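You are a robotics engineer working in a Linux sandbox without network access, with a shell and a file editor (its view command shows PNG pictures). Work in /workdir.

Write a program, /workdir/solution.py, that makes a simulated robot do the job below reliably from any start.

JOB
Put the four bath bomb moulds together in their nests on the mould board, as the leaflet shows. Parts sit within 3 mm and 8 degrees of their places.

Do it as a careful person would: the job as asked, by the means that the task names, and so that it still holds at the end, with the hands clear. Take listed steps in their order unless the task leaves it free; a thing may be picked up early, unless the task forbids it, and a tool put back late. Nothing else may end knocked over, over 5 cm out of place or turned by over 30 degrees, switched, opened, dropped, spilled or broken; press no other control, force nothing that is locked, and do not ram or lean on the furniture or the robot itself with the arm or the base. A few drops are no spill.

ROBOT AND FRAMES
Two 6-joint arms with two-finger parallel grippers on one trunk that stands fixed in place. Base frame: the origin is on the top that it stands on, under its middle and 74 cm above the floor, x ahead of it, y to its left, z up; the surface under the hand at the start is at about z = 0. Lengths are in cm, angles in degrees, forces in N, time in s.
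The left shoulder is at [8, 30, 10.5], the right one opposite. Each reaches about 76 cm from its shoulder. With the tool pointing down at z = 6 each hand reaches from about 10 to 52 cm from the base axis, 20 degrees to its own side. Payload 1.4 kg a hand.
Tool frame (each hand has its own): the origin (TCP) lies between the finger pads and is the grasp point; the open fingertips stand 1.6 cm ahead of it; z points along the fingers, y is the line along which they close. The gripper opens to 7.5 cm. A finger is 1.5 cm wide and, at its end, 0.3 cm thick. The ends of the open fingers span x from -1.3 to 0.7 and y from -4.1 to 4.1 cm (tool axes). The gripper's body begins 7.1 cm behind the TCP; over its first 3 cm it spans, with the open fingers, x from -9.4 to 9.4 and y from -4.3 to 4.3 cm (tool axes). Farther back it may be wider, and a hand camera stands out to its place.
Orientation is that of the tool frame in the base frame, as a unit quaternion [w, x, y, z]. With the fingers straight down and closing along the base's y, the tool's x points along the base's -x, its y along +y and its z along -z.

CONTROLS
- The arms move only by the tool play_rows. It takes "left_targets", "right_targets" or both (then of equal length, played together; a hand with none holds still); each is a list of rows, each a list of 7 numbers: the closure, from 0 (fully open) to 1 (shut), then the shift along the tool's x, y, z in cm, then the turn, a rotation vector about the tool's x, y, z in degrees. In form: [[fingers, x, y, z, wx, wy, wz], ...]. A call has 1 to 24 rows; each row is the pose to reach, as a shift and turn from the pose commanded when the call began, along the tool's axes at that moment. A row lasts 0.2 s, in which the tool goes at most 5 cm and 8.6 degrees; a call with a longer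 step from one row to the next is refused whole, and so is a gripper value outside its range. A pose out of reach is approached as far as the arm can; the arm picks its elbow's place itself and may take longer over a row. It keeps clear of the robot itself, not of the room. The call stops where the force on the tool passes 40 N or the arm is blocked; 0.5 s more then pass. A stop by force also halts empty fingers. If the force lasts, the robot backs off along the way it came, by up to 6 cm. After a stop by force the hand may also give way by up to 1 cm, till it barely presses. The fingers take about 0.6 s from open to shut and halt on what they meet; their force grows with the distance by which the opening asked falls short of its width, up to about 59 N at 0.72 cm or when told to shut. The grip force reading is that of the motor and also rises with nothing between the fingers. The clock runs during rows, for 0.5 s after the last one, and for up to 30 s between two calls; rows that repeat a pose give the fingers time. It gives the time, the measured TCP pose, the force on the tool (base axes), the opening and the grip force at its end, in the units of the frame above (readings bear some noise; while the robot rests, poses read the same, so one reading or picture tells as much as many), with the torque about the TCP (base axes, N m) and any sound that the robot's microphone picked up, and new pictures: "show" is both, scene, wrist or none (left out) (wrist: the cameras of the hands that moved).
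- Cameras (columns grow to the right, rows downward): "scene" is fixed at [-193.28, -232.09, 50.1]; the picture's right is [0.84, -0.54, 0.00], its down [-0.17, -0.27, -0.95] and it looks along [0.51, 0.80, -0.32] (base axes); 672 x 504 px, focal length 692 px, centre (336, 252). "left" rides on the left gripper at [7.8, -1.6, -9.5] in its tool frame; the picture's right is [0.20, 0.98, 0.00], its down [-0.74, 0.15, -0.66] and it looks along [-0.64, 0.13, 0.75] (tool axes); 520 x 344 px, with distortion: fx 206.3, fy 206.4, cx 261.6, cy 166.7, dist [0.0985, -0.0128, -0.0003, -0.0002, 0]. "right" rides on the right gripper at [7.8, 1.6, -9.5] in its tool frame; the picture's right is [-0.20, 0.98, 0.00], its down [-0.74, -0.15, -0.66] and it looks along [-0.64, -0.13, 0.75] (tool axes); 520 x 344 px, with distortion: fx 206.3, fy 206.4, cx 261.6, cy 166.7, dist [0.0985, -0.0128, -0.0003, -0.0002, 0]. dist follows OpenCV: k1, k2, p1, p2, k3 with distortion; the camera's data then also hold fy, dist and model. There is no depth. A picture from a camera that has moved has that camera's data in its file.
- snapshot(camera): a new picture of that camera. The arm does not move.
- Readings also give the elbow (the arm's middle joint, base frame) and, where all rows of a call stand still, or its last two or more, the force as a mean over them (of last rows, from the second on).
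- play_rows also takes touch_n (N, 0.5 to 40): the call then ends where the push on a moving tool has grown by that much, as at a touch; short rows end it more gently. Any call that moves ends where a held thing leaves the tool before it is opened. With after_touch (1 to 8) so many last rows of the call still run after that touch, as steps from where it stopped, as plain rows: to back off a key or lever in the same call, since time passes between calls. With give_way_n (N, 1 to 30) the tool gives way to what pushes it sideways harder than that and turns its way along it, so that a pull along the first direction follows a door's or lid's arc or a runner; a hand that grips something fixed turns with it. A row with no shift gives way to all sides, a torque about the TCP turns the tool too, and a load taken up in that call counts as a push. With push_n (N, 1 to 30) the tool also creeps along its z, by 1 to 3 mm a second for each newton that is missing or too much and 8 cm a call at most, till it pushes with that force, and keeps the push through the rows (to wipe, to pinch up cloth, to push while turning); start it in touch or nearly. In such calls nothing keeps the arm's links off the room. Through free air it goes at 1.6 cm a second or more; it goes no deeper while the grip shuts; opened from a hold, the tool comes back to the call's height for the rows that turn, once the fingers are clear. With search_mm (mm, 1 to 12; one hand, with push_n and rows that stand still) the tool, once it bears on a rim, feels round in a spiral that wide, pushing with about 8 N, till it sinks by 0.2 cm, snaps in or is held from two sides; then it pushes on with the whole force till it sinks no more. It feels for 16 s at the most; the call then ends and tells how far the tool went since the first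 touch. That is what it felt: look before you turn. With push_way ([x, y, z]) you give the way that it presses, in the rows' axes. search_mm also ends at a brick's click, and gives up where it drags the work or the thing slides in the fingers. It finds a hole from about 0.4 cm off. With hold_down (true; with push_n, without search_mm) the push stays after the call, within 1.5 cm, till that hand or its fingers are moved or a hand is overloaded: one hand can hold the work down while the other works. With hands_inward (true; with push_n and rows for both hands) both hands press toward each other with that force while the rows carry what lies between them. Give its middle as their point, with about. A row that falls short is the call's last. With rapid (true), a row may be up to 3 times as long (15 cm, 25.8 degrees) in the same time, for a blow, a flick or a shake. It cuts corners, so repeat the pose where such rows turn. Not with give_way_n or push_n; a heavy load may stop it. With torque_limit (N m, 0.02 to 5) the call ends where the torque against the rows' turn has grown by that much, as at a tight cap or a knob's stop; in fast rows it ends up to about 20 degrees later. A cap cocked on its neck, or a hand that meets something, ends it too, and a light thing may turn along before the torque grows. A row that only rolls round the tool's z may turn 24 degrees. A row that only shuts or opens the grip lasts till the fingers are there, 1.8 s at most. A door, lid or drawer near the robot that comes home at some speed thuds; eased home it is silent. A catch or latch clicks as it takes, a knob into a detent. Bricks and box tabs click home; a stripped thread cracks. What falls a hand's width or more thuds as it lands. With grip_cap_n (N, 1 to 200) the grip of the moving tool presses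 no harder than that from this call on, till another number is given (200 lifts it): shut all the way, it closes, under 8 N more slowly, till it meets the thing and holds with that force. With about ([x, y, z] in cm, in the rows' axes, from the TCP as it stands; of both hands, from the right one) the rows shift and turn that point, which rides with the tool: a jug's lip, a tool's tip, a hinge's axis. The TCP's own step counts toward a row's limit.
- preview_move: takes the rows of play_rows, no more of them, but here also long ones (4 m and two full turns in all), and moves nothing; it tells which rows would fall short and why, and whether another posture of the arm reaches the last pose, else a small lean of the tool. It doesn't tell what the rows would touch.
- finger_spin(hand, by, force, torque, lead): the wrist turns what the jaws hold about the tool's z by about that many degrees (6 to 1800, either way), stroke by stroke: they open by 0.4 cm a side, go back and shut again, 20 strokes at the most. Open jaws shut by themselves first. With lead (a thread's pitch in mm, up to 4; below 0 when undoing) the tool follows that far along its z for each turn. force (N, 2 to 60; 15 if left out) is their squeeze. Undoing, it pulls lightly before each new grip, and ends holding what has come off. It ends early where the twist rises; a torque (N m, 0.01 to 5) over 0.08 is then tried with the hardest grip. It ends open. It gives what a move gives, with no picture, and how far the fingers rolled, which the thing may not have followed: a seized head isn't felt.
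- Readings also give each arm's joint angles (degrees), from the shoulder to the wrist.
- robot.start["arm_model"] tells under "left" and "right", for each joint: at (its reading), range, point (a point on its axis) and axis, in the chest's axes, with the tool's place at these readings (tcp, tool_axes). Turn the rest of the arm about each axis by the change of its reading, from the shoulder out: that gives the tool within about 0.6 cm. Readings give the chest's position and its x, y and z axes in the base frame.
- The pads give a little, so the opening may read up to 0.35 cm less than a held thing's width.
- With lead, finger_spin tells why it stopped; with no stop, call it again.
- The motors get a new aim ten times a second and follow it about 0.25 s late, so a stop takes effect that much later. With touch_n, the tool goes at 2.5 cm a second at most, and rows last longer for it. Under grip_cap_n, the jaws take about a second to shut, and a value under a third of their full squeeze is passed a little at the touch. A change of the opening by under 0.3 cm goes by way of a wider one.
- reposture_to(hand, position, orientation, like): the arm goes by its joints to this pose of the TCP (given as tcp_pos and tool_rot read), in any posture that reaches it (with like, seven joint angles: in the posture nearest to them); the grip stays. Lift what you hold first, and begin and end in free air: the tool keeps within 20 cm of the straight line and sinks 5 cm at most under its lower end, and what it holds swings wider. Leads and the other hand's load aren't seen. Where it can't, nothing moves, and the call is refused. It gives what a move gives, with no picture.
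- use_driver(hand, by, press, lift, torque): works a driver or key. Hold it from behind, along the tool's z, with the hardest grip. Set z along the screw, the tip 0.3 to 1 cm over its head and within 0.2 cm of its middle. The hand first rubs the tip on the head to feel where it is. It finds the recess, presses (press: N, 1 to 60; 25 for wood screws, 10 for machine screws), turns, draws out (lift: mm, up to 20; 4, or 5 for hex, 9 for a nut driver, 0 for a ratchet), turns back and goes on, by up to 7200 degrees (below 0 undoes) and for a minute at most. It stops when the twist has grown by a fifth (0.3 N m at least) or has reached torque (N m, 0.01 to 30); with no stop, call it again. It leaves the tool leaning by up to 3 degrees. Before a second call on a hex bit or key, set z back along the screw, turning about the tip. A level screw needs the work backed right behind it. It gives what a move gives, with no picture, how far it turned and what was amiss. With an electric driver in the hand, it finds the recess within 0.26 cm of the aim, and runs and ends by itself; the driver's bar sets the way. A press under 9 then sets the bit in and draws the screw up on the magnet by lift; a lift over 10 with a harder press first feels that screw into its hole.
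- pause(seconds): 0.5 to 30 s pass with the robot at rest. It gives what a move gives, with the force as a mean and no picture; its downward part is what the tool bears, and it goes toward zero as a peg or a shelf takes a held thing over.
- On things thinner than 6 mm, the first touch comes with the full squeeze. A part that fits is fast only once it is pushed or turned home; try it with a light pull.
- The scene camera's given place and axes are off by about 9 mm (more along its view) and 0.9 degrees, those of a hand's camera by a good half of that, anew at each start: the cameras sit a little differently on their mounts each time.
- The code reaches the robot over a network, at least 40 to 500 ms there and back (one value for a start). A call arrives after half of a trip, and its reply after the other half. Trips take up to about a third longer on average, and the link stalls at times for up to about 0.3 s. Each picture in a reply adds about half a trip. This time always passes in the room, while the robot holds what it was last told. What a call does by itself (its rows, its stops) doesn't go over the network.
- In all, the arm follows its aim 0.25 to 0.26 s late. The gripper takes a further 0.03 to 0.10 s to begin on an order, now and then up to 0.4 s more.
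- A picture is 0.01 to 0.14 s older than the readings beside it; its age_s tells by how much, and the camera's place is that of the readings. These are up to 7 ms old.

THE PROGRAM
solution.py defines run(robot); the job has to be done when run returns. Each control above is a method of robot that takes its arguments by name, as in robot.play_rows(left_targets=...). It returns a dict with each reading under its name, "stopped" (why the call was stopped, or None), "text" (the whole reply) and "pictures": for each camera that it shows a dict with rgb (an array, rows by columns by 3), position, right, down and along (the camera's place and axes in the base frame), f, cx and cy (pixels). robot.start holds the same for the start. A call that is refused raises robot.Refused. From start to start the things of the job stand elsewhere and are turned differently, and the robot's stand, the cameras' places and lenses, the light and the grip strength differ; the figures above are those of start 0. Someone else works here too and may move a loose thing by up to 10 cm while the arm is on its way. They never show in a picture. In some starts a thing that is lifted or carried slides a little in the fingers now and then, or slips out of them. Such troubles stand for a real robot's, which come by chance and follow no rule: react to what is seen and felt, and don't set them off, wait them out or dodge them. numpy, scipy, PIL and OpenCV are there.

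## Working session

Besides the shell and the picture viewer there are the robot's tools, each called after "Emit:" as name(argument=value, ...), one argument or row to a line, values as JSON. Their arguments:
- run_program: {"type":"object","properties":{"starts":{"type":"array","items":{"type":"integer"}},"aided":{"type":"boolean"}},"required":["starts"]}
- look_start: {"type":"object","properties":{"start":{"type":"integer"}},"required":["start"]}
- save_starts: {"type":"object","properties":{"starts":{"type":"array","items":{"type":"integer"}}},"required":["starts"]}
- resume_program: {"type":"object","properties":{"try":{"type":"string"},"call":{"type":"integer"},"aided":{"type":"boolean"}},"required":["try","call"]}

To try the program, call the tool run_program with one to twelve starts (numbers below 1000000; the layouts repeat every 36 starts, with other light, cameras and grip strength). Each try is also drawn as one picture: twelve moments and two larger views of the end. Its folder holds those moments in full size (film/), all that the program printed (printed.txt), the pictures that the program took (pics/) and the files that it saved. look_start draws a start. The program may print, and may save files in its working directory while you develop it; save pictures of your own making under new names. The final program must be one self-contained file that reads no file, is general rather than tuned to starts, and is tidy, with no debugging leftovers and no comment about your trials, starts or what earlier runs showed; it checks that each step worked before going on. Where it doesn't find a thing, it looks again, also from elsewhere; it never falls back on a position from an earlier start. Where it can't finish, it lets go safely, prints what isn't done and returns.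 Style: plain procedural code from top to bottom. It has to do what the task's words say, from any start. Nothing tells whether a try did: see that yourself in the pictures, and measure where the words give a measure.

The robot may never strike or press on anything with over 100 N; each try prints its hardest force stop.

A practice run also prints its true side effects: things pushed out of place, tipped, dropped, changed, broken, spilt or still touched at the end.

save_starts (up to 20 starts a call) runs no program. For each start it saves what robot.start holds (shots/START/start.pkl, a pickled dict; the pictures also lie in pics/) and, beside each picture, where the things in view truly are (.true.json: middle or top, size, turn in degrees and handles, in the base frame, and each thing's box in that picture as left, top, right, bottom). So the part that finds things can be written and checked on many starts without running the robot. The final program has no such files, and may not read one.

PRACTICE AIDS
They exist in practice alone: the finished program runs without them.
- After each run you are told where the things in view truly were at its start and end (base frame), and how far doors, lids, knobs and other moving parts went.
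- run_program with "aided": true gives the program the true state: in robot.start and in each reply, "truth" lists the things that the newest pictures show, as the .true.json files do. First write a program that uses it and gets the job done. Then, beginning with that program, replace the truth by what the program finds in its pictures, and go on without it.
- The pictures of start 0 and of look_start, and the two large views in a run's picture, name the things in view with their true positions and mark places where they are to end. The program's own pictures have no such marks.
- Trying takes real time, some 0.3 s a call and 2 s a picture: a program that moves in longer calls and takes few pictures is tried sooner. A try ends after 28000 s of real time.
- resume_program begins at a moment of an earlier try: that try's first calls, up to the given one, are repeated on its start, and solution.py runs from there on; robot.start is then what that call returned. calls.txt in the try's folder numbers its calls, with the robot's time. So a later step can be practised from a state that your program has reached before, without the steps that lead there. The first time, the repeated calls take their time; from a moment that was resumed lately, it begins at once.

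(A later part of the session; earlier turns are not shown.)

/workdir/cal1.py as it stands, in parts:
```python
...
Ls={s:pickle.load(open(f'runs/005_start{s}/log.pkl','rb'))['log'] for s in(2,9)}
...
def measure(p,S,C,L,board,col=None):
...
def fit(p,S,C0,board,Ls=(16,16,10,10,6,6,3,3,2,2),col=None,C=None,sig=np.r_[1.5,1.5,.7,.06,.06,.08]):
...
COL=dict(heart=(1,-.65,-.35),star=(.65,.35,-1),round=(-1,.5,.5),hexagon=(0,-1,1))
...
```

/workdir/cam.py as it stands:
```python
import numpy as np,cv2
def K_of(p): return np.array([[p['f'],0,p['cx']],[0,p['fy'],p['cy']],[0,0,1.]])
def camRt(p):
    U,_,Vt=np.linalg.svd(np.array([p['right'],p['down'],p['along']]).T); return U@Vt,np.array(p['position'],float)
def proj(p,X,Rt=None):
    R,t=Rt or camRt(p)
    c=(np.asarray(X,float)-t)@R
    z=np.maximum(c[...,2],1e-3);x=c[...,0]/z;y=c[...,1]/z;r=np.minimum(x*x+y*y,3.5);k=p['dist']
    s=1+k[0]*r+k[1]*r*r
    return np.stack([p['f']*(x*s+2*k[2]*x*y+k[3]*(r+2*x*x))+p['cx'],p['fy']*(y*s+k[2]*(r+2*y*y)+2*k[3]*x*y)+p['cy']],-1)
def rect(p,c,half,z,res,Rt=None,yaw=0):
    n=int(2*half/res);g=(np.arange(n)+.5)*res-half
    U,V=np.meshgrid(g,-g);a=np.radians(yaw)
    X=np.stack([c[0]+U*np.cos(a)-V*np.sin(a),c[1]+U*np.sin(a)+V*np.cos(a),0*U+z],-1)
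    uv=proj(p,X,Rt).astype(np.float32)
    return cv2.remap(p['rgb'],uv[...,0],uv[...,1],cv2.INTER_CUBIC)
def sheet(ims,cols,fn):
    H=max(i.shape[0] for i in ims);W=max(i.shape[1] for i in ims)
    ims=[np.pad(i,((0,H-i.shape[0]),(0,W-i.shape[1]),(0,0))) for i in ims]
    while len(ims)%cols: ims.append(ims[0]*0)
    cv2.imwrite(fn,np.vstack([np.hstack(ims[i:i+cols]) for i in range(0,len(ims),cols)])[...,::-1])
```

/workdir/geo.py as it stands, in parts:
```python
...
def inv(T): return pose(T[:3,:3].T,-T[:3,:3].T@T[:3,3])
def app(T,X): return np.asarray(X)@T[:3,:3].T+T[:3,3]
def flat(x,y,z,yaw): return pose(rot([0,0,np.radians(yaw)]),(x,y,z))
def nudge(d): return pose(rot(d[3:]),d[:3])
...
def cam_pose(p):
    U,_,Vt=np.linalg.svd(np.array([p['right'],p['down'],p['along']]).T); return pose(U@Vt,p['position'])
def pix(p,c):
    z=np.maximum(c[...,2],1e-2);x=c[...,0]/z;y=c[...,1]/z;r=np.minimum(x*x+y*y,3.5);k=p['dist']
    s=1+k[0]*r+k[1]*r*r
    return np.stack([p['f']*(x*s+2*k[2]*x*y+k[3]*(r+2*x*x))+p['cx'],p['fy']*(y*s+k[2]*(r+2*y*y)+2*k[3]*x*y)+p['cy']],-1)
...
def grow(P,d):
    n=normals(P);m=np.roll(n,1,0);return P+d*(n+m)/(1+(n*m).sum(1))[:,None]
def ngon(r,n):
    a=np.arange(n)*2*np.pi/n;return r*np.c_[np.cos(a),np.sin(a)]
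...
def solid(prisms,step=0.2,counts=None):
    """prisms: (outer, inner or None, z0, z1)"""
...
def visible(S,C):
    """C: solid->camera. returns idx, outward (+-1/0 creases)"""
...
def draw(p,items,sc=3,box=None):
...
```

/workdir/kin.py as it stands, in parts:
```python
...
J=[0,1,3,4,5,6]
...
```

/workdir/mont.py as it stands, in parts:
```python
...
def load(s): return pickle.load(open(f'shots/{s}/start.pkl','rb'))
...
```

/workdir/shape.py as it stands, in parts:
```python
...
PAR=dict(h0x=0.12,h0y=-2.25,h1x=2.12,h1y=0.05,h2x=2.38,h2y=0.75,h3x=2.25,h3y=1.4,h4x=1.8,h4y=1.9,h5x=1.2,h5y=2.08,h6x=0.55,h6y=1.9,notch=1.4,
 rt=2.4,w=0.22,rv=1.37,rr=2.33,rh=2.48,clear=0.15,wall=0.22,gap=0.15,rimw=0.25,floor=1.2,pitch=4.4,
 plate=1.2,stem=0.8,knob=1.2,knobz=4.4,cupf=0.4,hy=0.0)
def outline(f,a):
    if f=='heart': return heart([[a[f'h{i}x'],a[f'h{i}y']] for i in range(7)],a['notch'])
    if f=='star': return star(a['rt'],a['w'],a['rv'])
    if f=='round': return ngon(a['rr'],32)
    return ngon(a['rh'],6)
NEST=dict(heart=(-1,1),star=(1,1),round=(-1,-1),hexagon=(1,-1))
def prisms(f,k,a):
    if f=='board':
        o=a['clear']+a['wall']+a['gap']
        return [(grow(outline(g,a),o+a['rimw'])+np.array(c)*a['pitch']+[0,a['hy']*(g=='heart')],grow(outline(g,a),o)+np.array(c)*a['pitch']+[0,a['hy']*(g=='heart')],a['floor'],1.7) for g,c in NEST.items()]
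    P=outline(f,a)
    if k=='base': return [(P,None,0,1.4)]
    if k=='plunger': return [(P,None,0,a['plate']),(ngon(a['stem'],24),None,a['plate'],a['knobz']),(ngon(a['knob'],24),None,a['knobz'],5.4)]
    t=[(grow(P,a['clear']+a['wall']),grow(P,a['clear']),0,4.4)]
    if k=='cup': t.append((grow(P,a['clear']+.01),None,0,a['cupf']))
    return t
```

View /workdir/tmp/m.png

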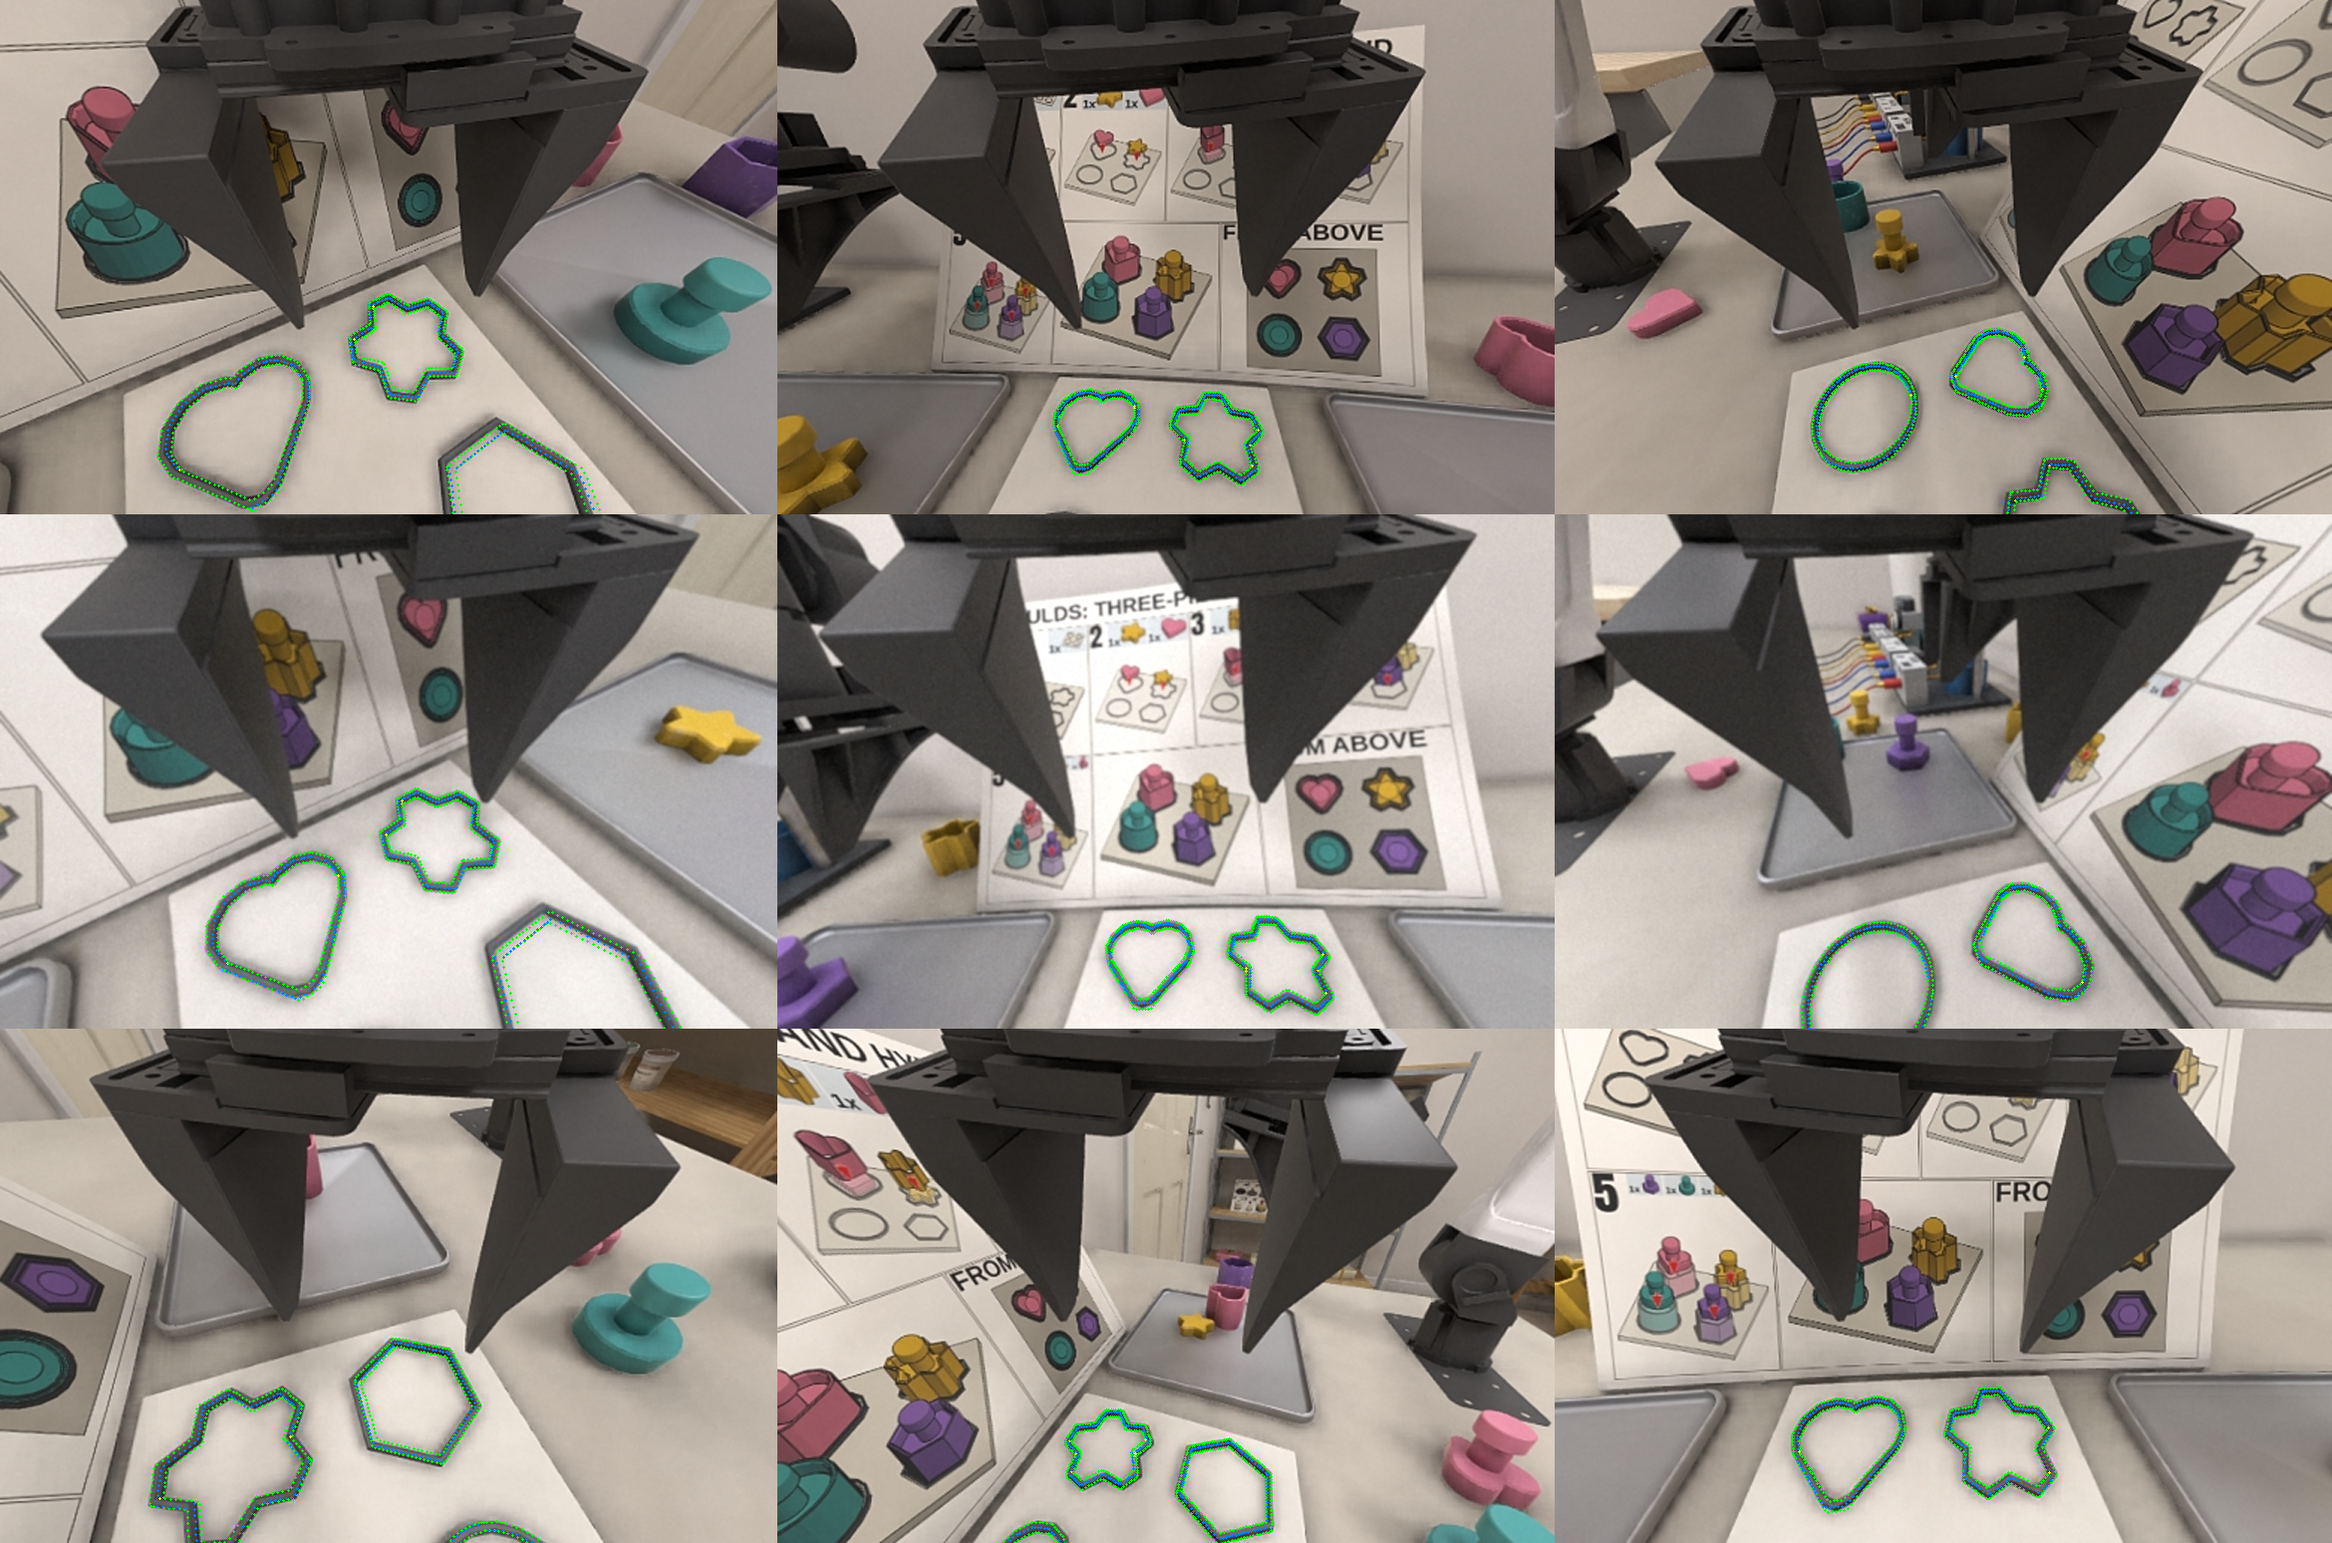

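```bash
cd /workdir; cat > cal2.py <<'E'
from cal1 import *
import shape,json
def silh(p,pr,C):
    m=np.zeros((344,520),np.uint8)
    for o,i,z0,z1 in pr:
        a=pix(p,app(C,np.c_[o,0*o[:,0]+z0]));b=pix(p,app(C,np.c_[o,0*o[:,0]+z1]))
        for j in range(len(o)): cv2.fillConvexPoly(m,np.int32([a[j],a[j-1],b[j-1],b[j]]),1)
        if i is None: cv2.fillPoly(m,[np.int32(b)],1)
    return m
views=pickle.load(open('tmp/views_b.pkl','rb'))
for s,L in Ls.items():
    for i,l in enumerate(L):
        for t in l['truth']:
            if t['name']!=l['tag'] or (s,i) in((2,24),(2,25),(2,26),(2,59),(9,22)): continue
            f,_,k=t['name'].split();p=l['pic'];pr=prisms(f,k,PAR);S=solid(pr)
            C0=inv(cam_pose(p))@flat(*t['centre'][:2],t['foot_top_z'][0],t['yaw'])
            im=p['rgb'].astype(np.float32);ch=(im+8)/(im.sum(2,keepdims=True)+24);col=np.array(COL[f]);col=col/np.linalg.norm(col)
            m=(ch-np.median(ch,(0,1)))@col>0.05;best=(-1e9,)
            for x in np.arange(-2.7,2.8,.3):
                for y in np.arange(-2.7,2.8,.3):
                    C=C0@nudge([x,y,0,0,0,0]);r=silh(p,pr,C)>0;v=2*(r&m).sum()-r.sum()
                    if v>best[0]: best=(v,C)
            C,a,b=fit(p,S,C0,False,Ls=(8,6,6,4,4,3,3,2,2),C=best[1],col=col)
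            if a>0.4*b and b>90: views.append((s,i,f,k,C))
            else: print('drop',s,i,f,k,int(a),b)
pickle.dump(views,open('tmp/views.pkl','wb'))
E
python3 cal2.py
cat > cal3.py <<'E'
from cal1 import *
import json
views=[list(v) for v in pickle.load(open('tmp/views.pkl','rb'))]
a=dict(PAR);a.pop('hy');a.update({f'{f}_{c}':0. for f in NEST for c in 'xy'});a.update(heart_g=0.,star_g=0.,round_g=0.,hexagon_g=0.);a.pop('pitch')
def prisms2(f,k,a):
    if f=='board':
        o=a['clear']+a['wall']+a['gap']
        return [(grow(outline(g,a),o+a['rimw']+a[g+'_g'])+np.array(c)*4.4+[a[g+'_x'],a[g+'_y']],grow(outline(g,a),o+a[g+'_g'])+np.array(c)*4.4+[a[g+'_x'],a[g+'_y']],a['floor'],1.7) for g,c in NEST.items()]
    return prisms(f,k,a)
names=list(a);a0=dict(a)
def sizes(a):
    o=[]
    for f,k,sz in(('heart','base',(4.8,4.3)),('heart','sleeve',(5.5,5.1)),('star','base',(4.7,4.5)),('star','sleeve',(5.5,5.3)),('round','cup',(5.4,5.4)),('round','plunger',(4.7,4.7)),('hexagon','cup',(5.8,5.1)),('hexagon','plunger',(5,4.3))):
        o+=list(np.ptp(prisms(f,k,a)[0][0],axis=0)-sz)
    P=outline('heart',a);o.append(P[:,1].min()+P[:,1].max())
    return np.array(o)
for rnd,L in enumerate((3,3,3,3,2,2,2,2)):
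    Ss={};D={}
    for f,k in {(v[2],v[3]) for v in views}:
        S=Ss[f,k]=solid(prisms2(f,k,a));D[f,k]={}
        for j,n in enumerate(names):
            b=dict(a);b[n]+=1e-4;pr=prisms2(f,k,b)
            if all(np.array_equal(x,y) for u,v in zip(pr,prisms2(f,k,a)) for x,y in zip(u,v)): continue
            D[f,k][j]=solid(pr,counts=S['counts'])['P']
    N=len(names);H=np.eye(N)/0.3**2;g=np.array([a[n]-a0[n] for n in names])/0.3**2;rs={}
    for v in views:
        s,i,f,k,C=v;p=Ls[s][i]['pic'];S=Ss[f,k];l=Ls[s][i]
        t=[t for t in l['truth'] if t['name']==(l['tag'] if k else 'mould board')][0]
        C0=inv(cam_pose(p))@flat(*t['centre'][:2],t['foot_top_z'][0],t['yaw'])
        C,_,_=fit(p,S,C0,f=='board',Ls=(L,),C=C);v[4]=C
        kk,q,n,w=measure(p,S,C,L,f=='board')
        F=lambda C,P:((pix(p,app(C,P[kk]))-q)*n).sum(1)
        r=F(C,S['P']);J=np.array([(F(C@nudge(e*1e-4),S['P'])-r)/1e-4 for e in np.eye(6)]).T
        A=np.zeros((len(r),N))
        for j,P in D[f,k].items(): A[:,j]=(F(C,P)-r)/1e-4
        ww=w/(1+(r/(0.3*L))**2)/1.0**2
        Hi=np.linalg.inv(J.T@(J*ww[:,None])+np.diag(np.r_[1.5,1.5,.7,.06,.06,.08]**-2.));B=A.T@(J*ww[:,None])
        H+=A.T@(A*ww[:,None])-B@Hi@B.T;g+=A.T@(ww*r)-B@Hi@(J.T@(ww*r))
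        rs.setdefault((f,k),[]).extend(abs(r[w>.5]))
    r=sizes(a);Js=np.array([(sizes({**a,n:a[n]+1e-4})-r)/1e-4 for n in names]).T
    H+=Js.T@Js/0.01**2;g+=Js.T@r/0.01**2
    d=-np.linalg.solve(H,g)
    for n,x in zip(names,d): a[n]+=1.3*x
    print(rnd,{f[:3]+str(k)[:3]:round(float(np.median(v)),2) for (f,k),v in rs.items()})
print({n:round(float(a[n]),3) for n in names});print(sizes(a))
json.dump(a,open('tmp/par.json','w'));pickle.dump(views,open('tmp/views2.pkl','wb'))
ims=[];seen={}
for s,i,f,k,C in views:
    if k and seen.setdefault((f,k),0)<2: seen[f,k]+=1;ims.append(draw(Ls[s][i]['pic'],[(Ss[f,k],C)],3,330))
sheet(ims,6,'tmp/m.png')
E
rm -f tmp/m.png; time python3 cal3.py
```

```text
Traceback (most recent call last):
  File "/workdir/cal2.py", line 23, in <module>
    C,a,b=fit(p,S,C0,False,Ls=(8,6,6,4,4,3,3,2,2),C=best[1],col=col)
          ~~~^^^^^^^^^^^^^^^^^^^^^^^^^^^^^^^^^^^^^^^^^^^^^^^^^^^^^^^
  File "/workdir/cal1.py", line 33, in fit
    k,q,n,w=measure(p,S,C,L,board,col)
            ~~~~~~~^^^^^^^^^^^^^^^^^^^
  File "/workdir/cal1.py", line 19, in measure
    s,pr=profile(p['img'],uv,n,L+1)
         ~~~~~~~^^^^^^^^^^^^^^^^^^^
  File "/workdir/geo.py", line 78, in profile
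    return s,cv2.remap(img,q[...,0],q[...,1],cv2.INTER_LINEAR,borderMode=cv2.BORDER_REPLICATE)
             ~~~~~~~~~^^^^^^^^^^^^^^^^^^^^^^^^^^^^^^^^^^^^^^^^^^^^^^^^^^^^^^^^^^^^^^^^^^^^^^^^
cv2.error: OpenCV(4.12.0) /io/opencv/modules/imgproc/src/imgwarp.cpp:1703: error: (-215:Assertion failed) !_map1.empty() in function 'remap'

Traceback (most recent call last):
  File "/workdir/cal3.py", line 3, in <module>
    views=[list(v) for v in pickle.load(open('tmp/views.pkl','rb'))]
                                        ~~~~^^^^^^^^^^^^^^^^^^^^^^
FileNotFoundError: [Errno 2] No such file or directory: 'tmp/views.pkl'

real	0m0.595s
user	0m0.656s
sys	0m0.126s
```

View /workdir/tmp/m.png

```text
The path /workdir/tmp/m.png does not exist. Please provide a valid path.
```

```bash
cd /workdir; python3 - <<'E'
s=open('cal2.py').read()
s=s.replace("            C,a,b=fit(p,S,C0,False,Ls=(8,6,6,4,4,3,3,2,2),C=best[1],col=col)\n","            try: C,a,b=fit(p,S,C0,False,Ls=(8,6,6,4,4,3,3,2,2),C=best[1],col=col)\n            except cv2.error: continue\n")
open('cal2.py','w').write(s)
E
export OMP_NUM_THREADS=1 OPENBLAS_NUM_THREADS=1; python3 cal2.py && time python3 cal3.py
```

```text
drop 9 28 star base 64 78
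drop 9 32 round plunger 45 71
0 {'boaNon': 0.46, 'heasle': 0.44, 'rouplu': 0.4, 'hexcup': 0.26, 'stabas': 0.42, 'staplu': 0.43, 'roucup': 0.27, 'hexplu': 0.43, 'heaplu': 0.47, 'stasle': 0.49}
1 {'boaNon': 0.17, 'heasle': 0.44, 'rouplu': 0.31, 'hexcup': 0.27, 'stabas': 0.33, 'staplu': 0.33, 'roucup': 0.28, 'hexplu': 0.33, 'heaplu': 0.4, 'stasle': 0.44}
2 {'boaNon': 0.14, 'heasle': 0.41, 'rouplu': 0.29, 'hexcup': 0.27, 'stabas': 0.31, 'staplu': 0.26, 'roucup': 0.28, 'hexplu': 0.32, 'heaplu': 0.38, 'stasle': 0.4}
3 {'boaNon': 0.14, 'heasle': 0.38, 'rouplu': 0.28, 'hexcup': 0.28, 'stabas': 0.32, 'staplu': 0.26, 'roucup': 0.28, 'hexplu': 0.29, 'heaplu': 0.37, 'stasle': 0.39}
4 {'boaNon': 0.14, 'heasle': 0.33, 'rouplu': 0.27, 'hexcup': 0.21, 'stabas': 0.3, 'staplu': 0.25, 'roucup': 0.25, 'hexplu': 0.25, 'heaplu': 0.32, 'stasle': 0.33}
5 {'boaNon': 0.14, 'heasle': 0.32, 'rouplu': 0.26, 'hexcup': 0.22, 'stabas': 0.3, 'staplu': 0.22, 'roucup': 0.23, 'hexplu': 0.25, 'heaplu': 0.31, 'stasle': 0.32}
6 {'boaNon': 0.14, 'heasle': 0.32, 'rouplu': 0.26, 'hexcup': 0.21, 'stabas': 0.3, 'staplu': 0.23, 'roucup': 0.23, 'hexplu': 0.25, 'heaplu': 0.31, 'stasle': 0.31}
7 {'boaNon': 0.14, 'heasle': 0.31, 'rouplu': 0.26, 'hexcup': 0.21, 'stabas': 0.31, 'staplu': 0.23, 'roucup': 0.23, 'hexplu': 0.24, 'heaplu': 0.29, 'stasle': 0.31}
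{'h0x': 0.179, 'h0y': -2.159, 'h1x': 2.183, 'h1y': 0.138, 'h2x': 2.396, 'h2y': 0.753, 'h3x': 2.296, 'h3y': 1.412, 'h4x': 1.873, 'h4y': 1.921, 'h5x': 1.244, 'h5y': 2.157, 'h6x': 0.571, 'h6y': 2.022, 'notch': 1.481, 'rt': 2.395, 'w': 0.253, 'rv': 1.491, 'rr': 2.344, 'rh': 2.498, 'clear': 0.148, 'wall': 0.214, 'gap': 0.144, 'rimw': 0.331, 'floor': 1.311, 'plate': 1.53, 'stem': 0.859, 'knob': 1.207, 'knobz': 3.723, 'cupf': 0.342, 'heart_x': 0.011, 'heart_y': -0.206, 'star_x': -0.008, 'star_y': -0.144, 'round_x': 0.004, 'round_y': 0.168, 'hexagon_x': -0.006, 'hexagon_y': 0.178, 'heart_g': -0.016, 'star_g': -0.004, 'round_g': 0.011, 'hexagon_g': 0.003}
[-0.01  0.02  0.03 -0.05  0.01 -0.02  0.03 -0.04  0.01  0.01 -0.01 -0.01  0.03 -0.05 -0.    0.03 -0.  ]
real	0m33.196s
user	0m28.521s
sys	0m3.472s
```

View /workdir/tmp/m.png

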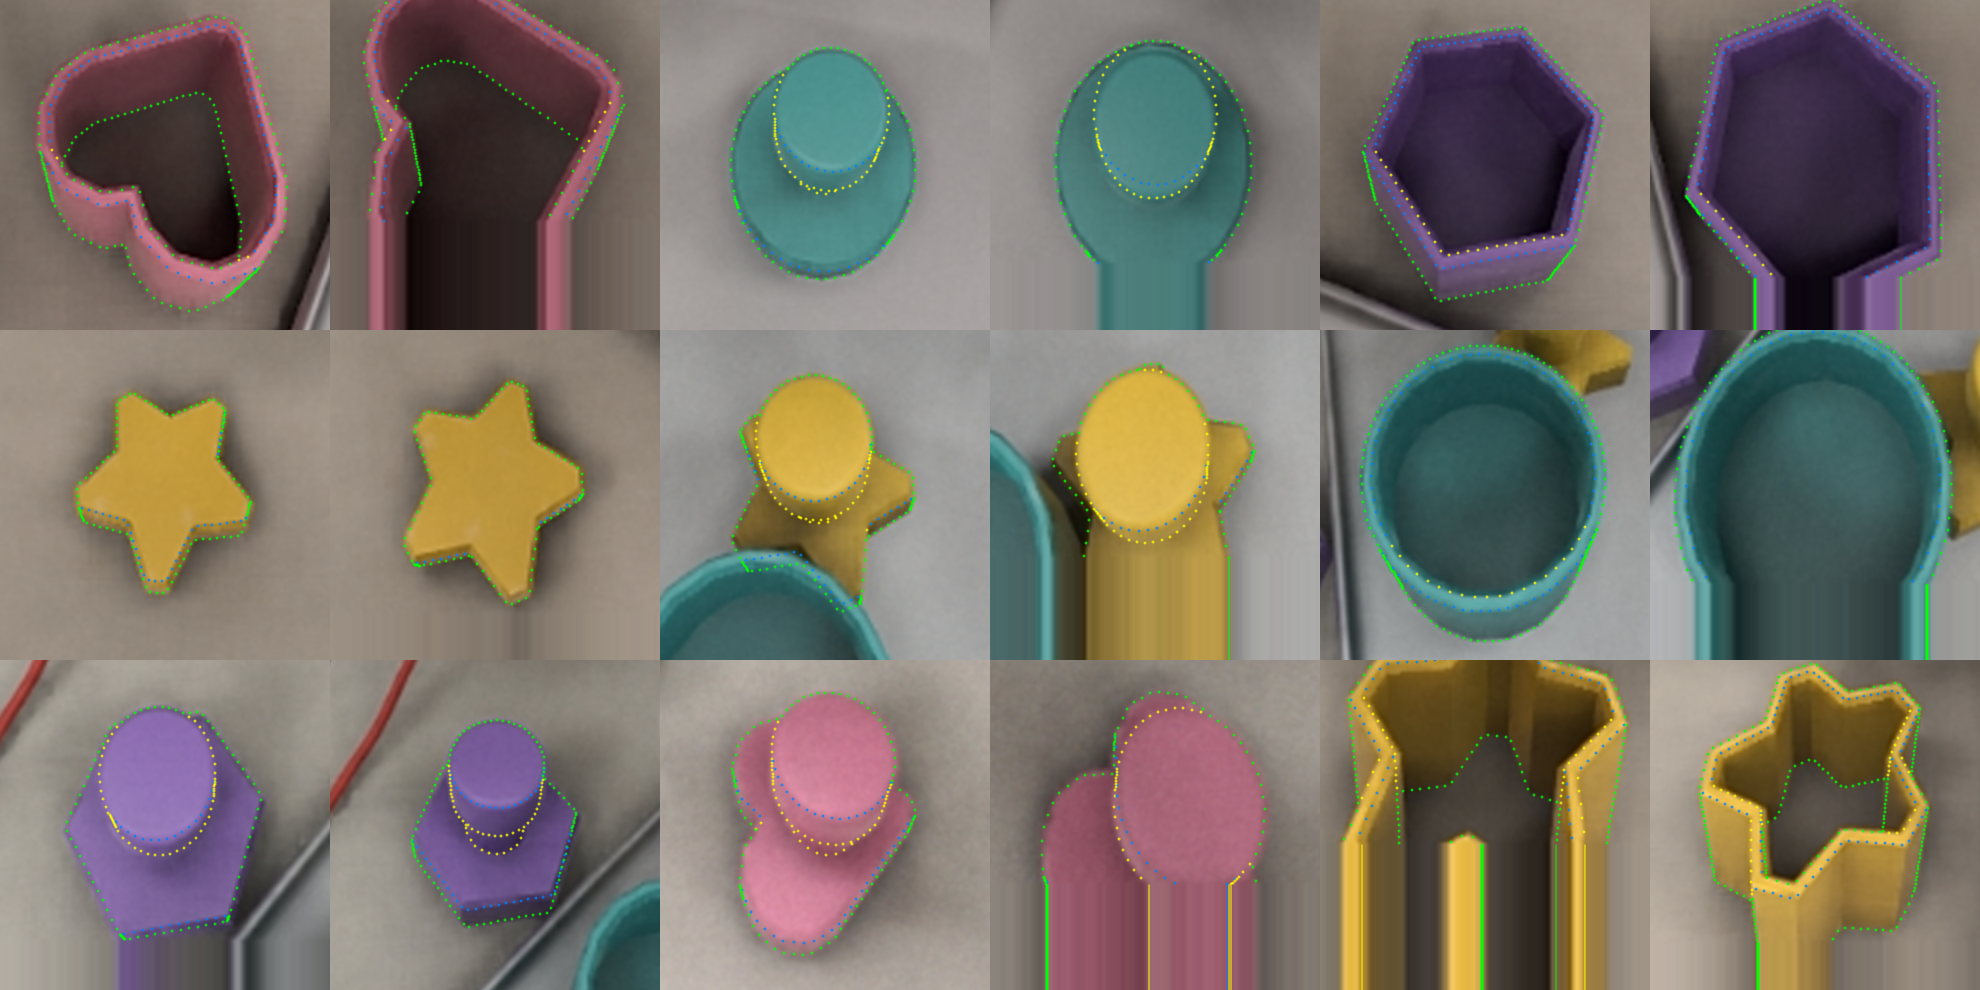

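```bash
cd /workdir; export OMP_NUM_THREADS=1 OPENBLAS_NUM_THREADS=1; python3 - <<'E'
import json
a=json.load(open('tmp/par.json'))
s=open('shape.py').read()
s=s.replace("def outline(f,a):","PAR.update(%r)\nPAR.update(plate=1.3,knobz=4.3,stem=0.75,ky=0.0)\ndef outline(f,a):"%{k:round(v,3) for k,v in a.items()},1)
s=s.replace("(ngon(a['stem'],24),None,a['plate'],a['knobz']),(ngon(a['knob'],24),None,a['knobz'],5.4)","(ngon(a['stem'],24)+[0,a['ky']*(f=='heart')],None,a['plate'],a['knobz']),(ngon(a['knob'],24)+[0,a['ky']*(f=='heart')],None,a['knobz'],5.4)")
open('shape.py','w').write(s)
s=open('cal2.py').read()
s=s.replace("if t['name']!=l['tag'] or (s,i) in((2,24),(2,25),(2,26),(2,59),(9,22)): continue","""if 'mould' not in t['name'][2:] or (s,i) in((2,24),(2,25),(2,26),(2,59),(9,22)): continue
            c=app(inv(cam_pose(l['pic'])),t['centre']);u=pix(l['pic'],c)
            if c[2]<4 or c[2]>17 or not(25<u[0]<495 and 15<u[1]<330) or (u[1]>125 and 110<u[0]<410): continue""").replace("a>0.4*b and b>90","a>0.5*b and b>120")
open('cal2.py','w').write(s)
s=open('cal3.py').read()
s=s.replace("a.update({f'{f}_{c}':0. for f in NEST for c in 'xy'});a.update(heart_g=0.,star_g=0.,round_g=0.,hexagon_g=0.);","").replace("(l['tag'] if k else","(f+' mould '+k if k else")
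s=s.replace("if k and seen.setdefault((f,k),0)<2:","if k and (k in('plunger','base')) and inv(C)[2,3]<np.hypot(*inv(C)[:2,3])*1.3 and seen.setdefault((f,k),0)<3:")
open('cal3.py','w').write(s)
E
python3 cal2.py | wc -l; rm tmp/m.png; python3 cal3.py | tail -3
```

```text
12
7 {'boaNon': 0.13, 'heasle': 0.31, 'hexcup': 0.2, 'rouplu': 0.26, 'staplu': 0.25, 'roucup': 0.22, 'stasle': 0.34, 'hexplu': 0.27, 'heaplu': 0.28, 'stabas': 0.34}
{'h0x': 0.177, 'h0y': -2.159, 'h1x': 2.181, 'h1y': 0.138, 'h2x': 2.396, 'h2y': 0.754, 'h3x': 2.297, 'h3y': 1.414, 'h4x': 1.873, 'h4y': 1.923, 'h5x': 1.241, 'h5y': 2.159, 'h6x': 0.569, 'h6y': 2.026, 'notch': 1.486, 'rt': 2.395, 'w': 0.256, 'rv': 1.496, 'rr': 2.344, 'rh': 2.499, 'clear': 0.15, 'wall': 0.211, 'gap': 0.138, 'rimw': 0.33, 'floor': 1.312, 'plate': 1.554, 'stem': 0.871, 'knob': 1.215, 'knobz': 3.966, 'cupf': 0.339, 'heart_x': 0.022, 'heart_y': -0.22, 'star_x': -0.02, 'star_y': -0.155, 'round_x': 0.015, 'round_y': 0.18, 'hexagon_x': -0.016, 'hexagon_y': 0.19, 'heart_g': -0.018, 'star_g': -0.006, 'round_g': 0.01, 'hexagon_g': 0.002, 'ky': 0.126}
[-0.01  0.02  0.03 -0.05  0.01 -0.02  0.03 -0.04  0.01  0.01 -0.01 -0.01  0.03 -0.05 -0.    0.03 -0.  ]Traceback (most recent call last):
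  File "/workdir/cal3.py", line 50, in <module>
    sheet(ims,6,'tmp/m.png')
    ~~~~~^^^^^^^^^^^^^^^^^^^
  File "/workdir/cam.py", line 18, in sheet
    H=max(i.shape[0] for i in ims);W=max(i.shape[1] for i in ims)
ValueError: max() iterable argument is empty
```

View /workdir/tmp/m.png

```text
The path /workdir/tmp/m.png does not exist. Please provide a valid path.
```

```bash
cd /workdir; export OMP_NUM_THREADS=1 OPENBLAS_NUM_THREADS=1; python3 - <<'E'
from cal1 import *
import json
a=json.load(open('tmp/par.json'))
views=pickle.load(open('tmp/views2.pkl','rb'))
V=[v for v in views if v[3]=='plunger']
V.sort(key=lambda v:inv(v[4])[2,3]/np.hypot(*inv(v[4])[:2,3]))
ims=[]
for s,i,f,k,C in V[:6]:
    p=Ls[s][i]['pic']
    # side-on rectification on the vertical plane through the axis
    e=inv(C)[:3,3];d=np.array([-e[1],e[0],0]);d/=np.linalg.norm(d)
    U,Z=np.meshgrid(np.arange(-3,3,.018),np.arange(7,-2,-.018))
    uv=pix(p,app(C,U[...,None]*d+Z[...,None]*[0,0,1])).astype(np.float32)
    im=cv2.remap(p['rgb'],uv[...,0],uv[...,1],cv2.INTER_CUBIC)
    S=solid(prisms(f,k,a));kk,_,_=visible(S,C);X=S['P'][kk];n=np.cross(d,[0,0,1]);t=-(e@n)/((X-e)@n);X=e+t[:,None]*(X-e)
    im2=im.copy()
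    for x in X: cv2.circle(im2,(int((x@d+3)/.018),int((7-x[2])/.018)),1,(255,0,0),-1)
    ims+=[im,im2]
sheet(ims,6,'tmp/m.png')
E
```

```text
(no output)
```

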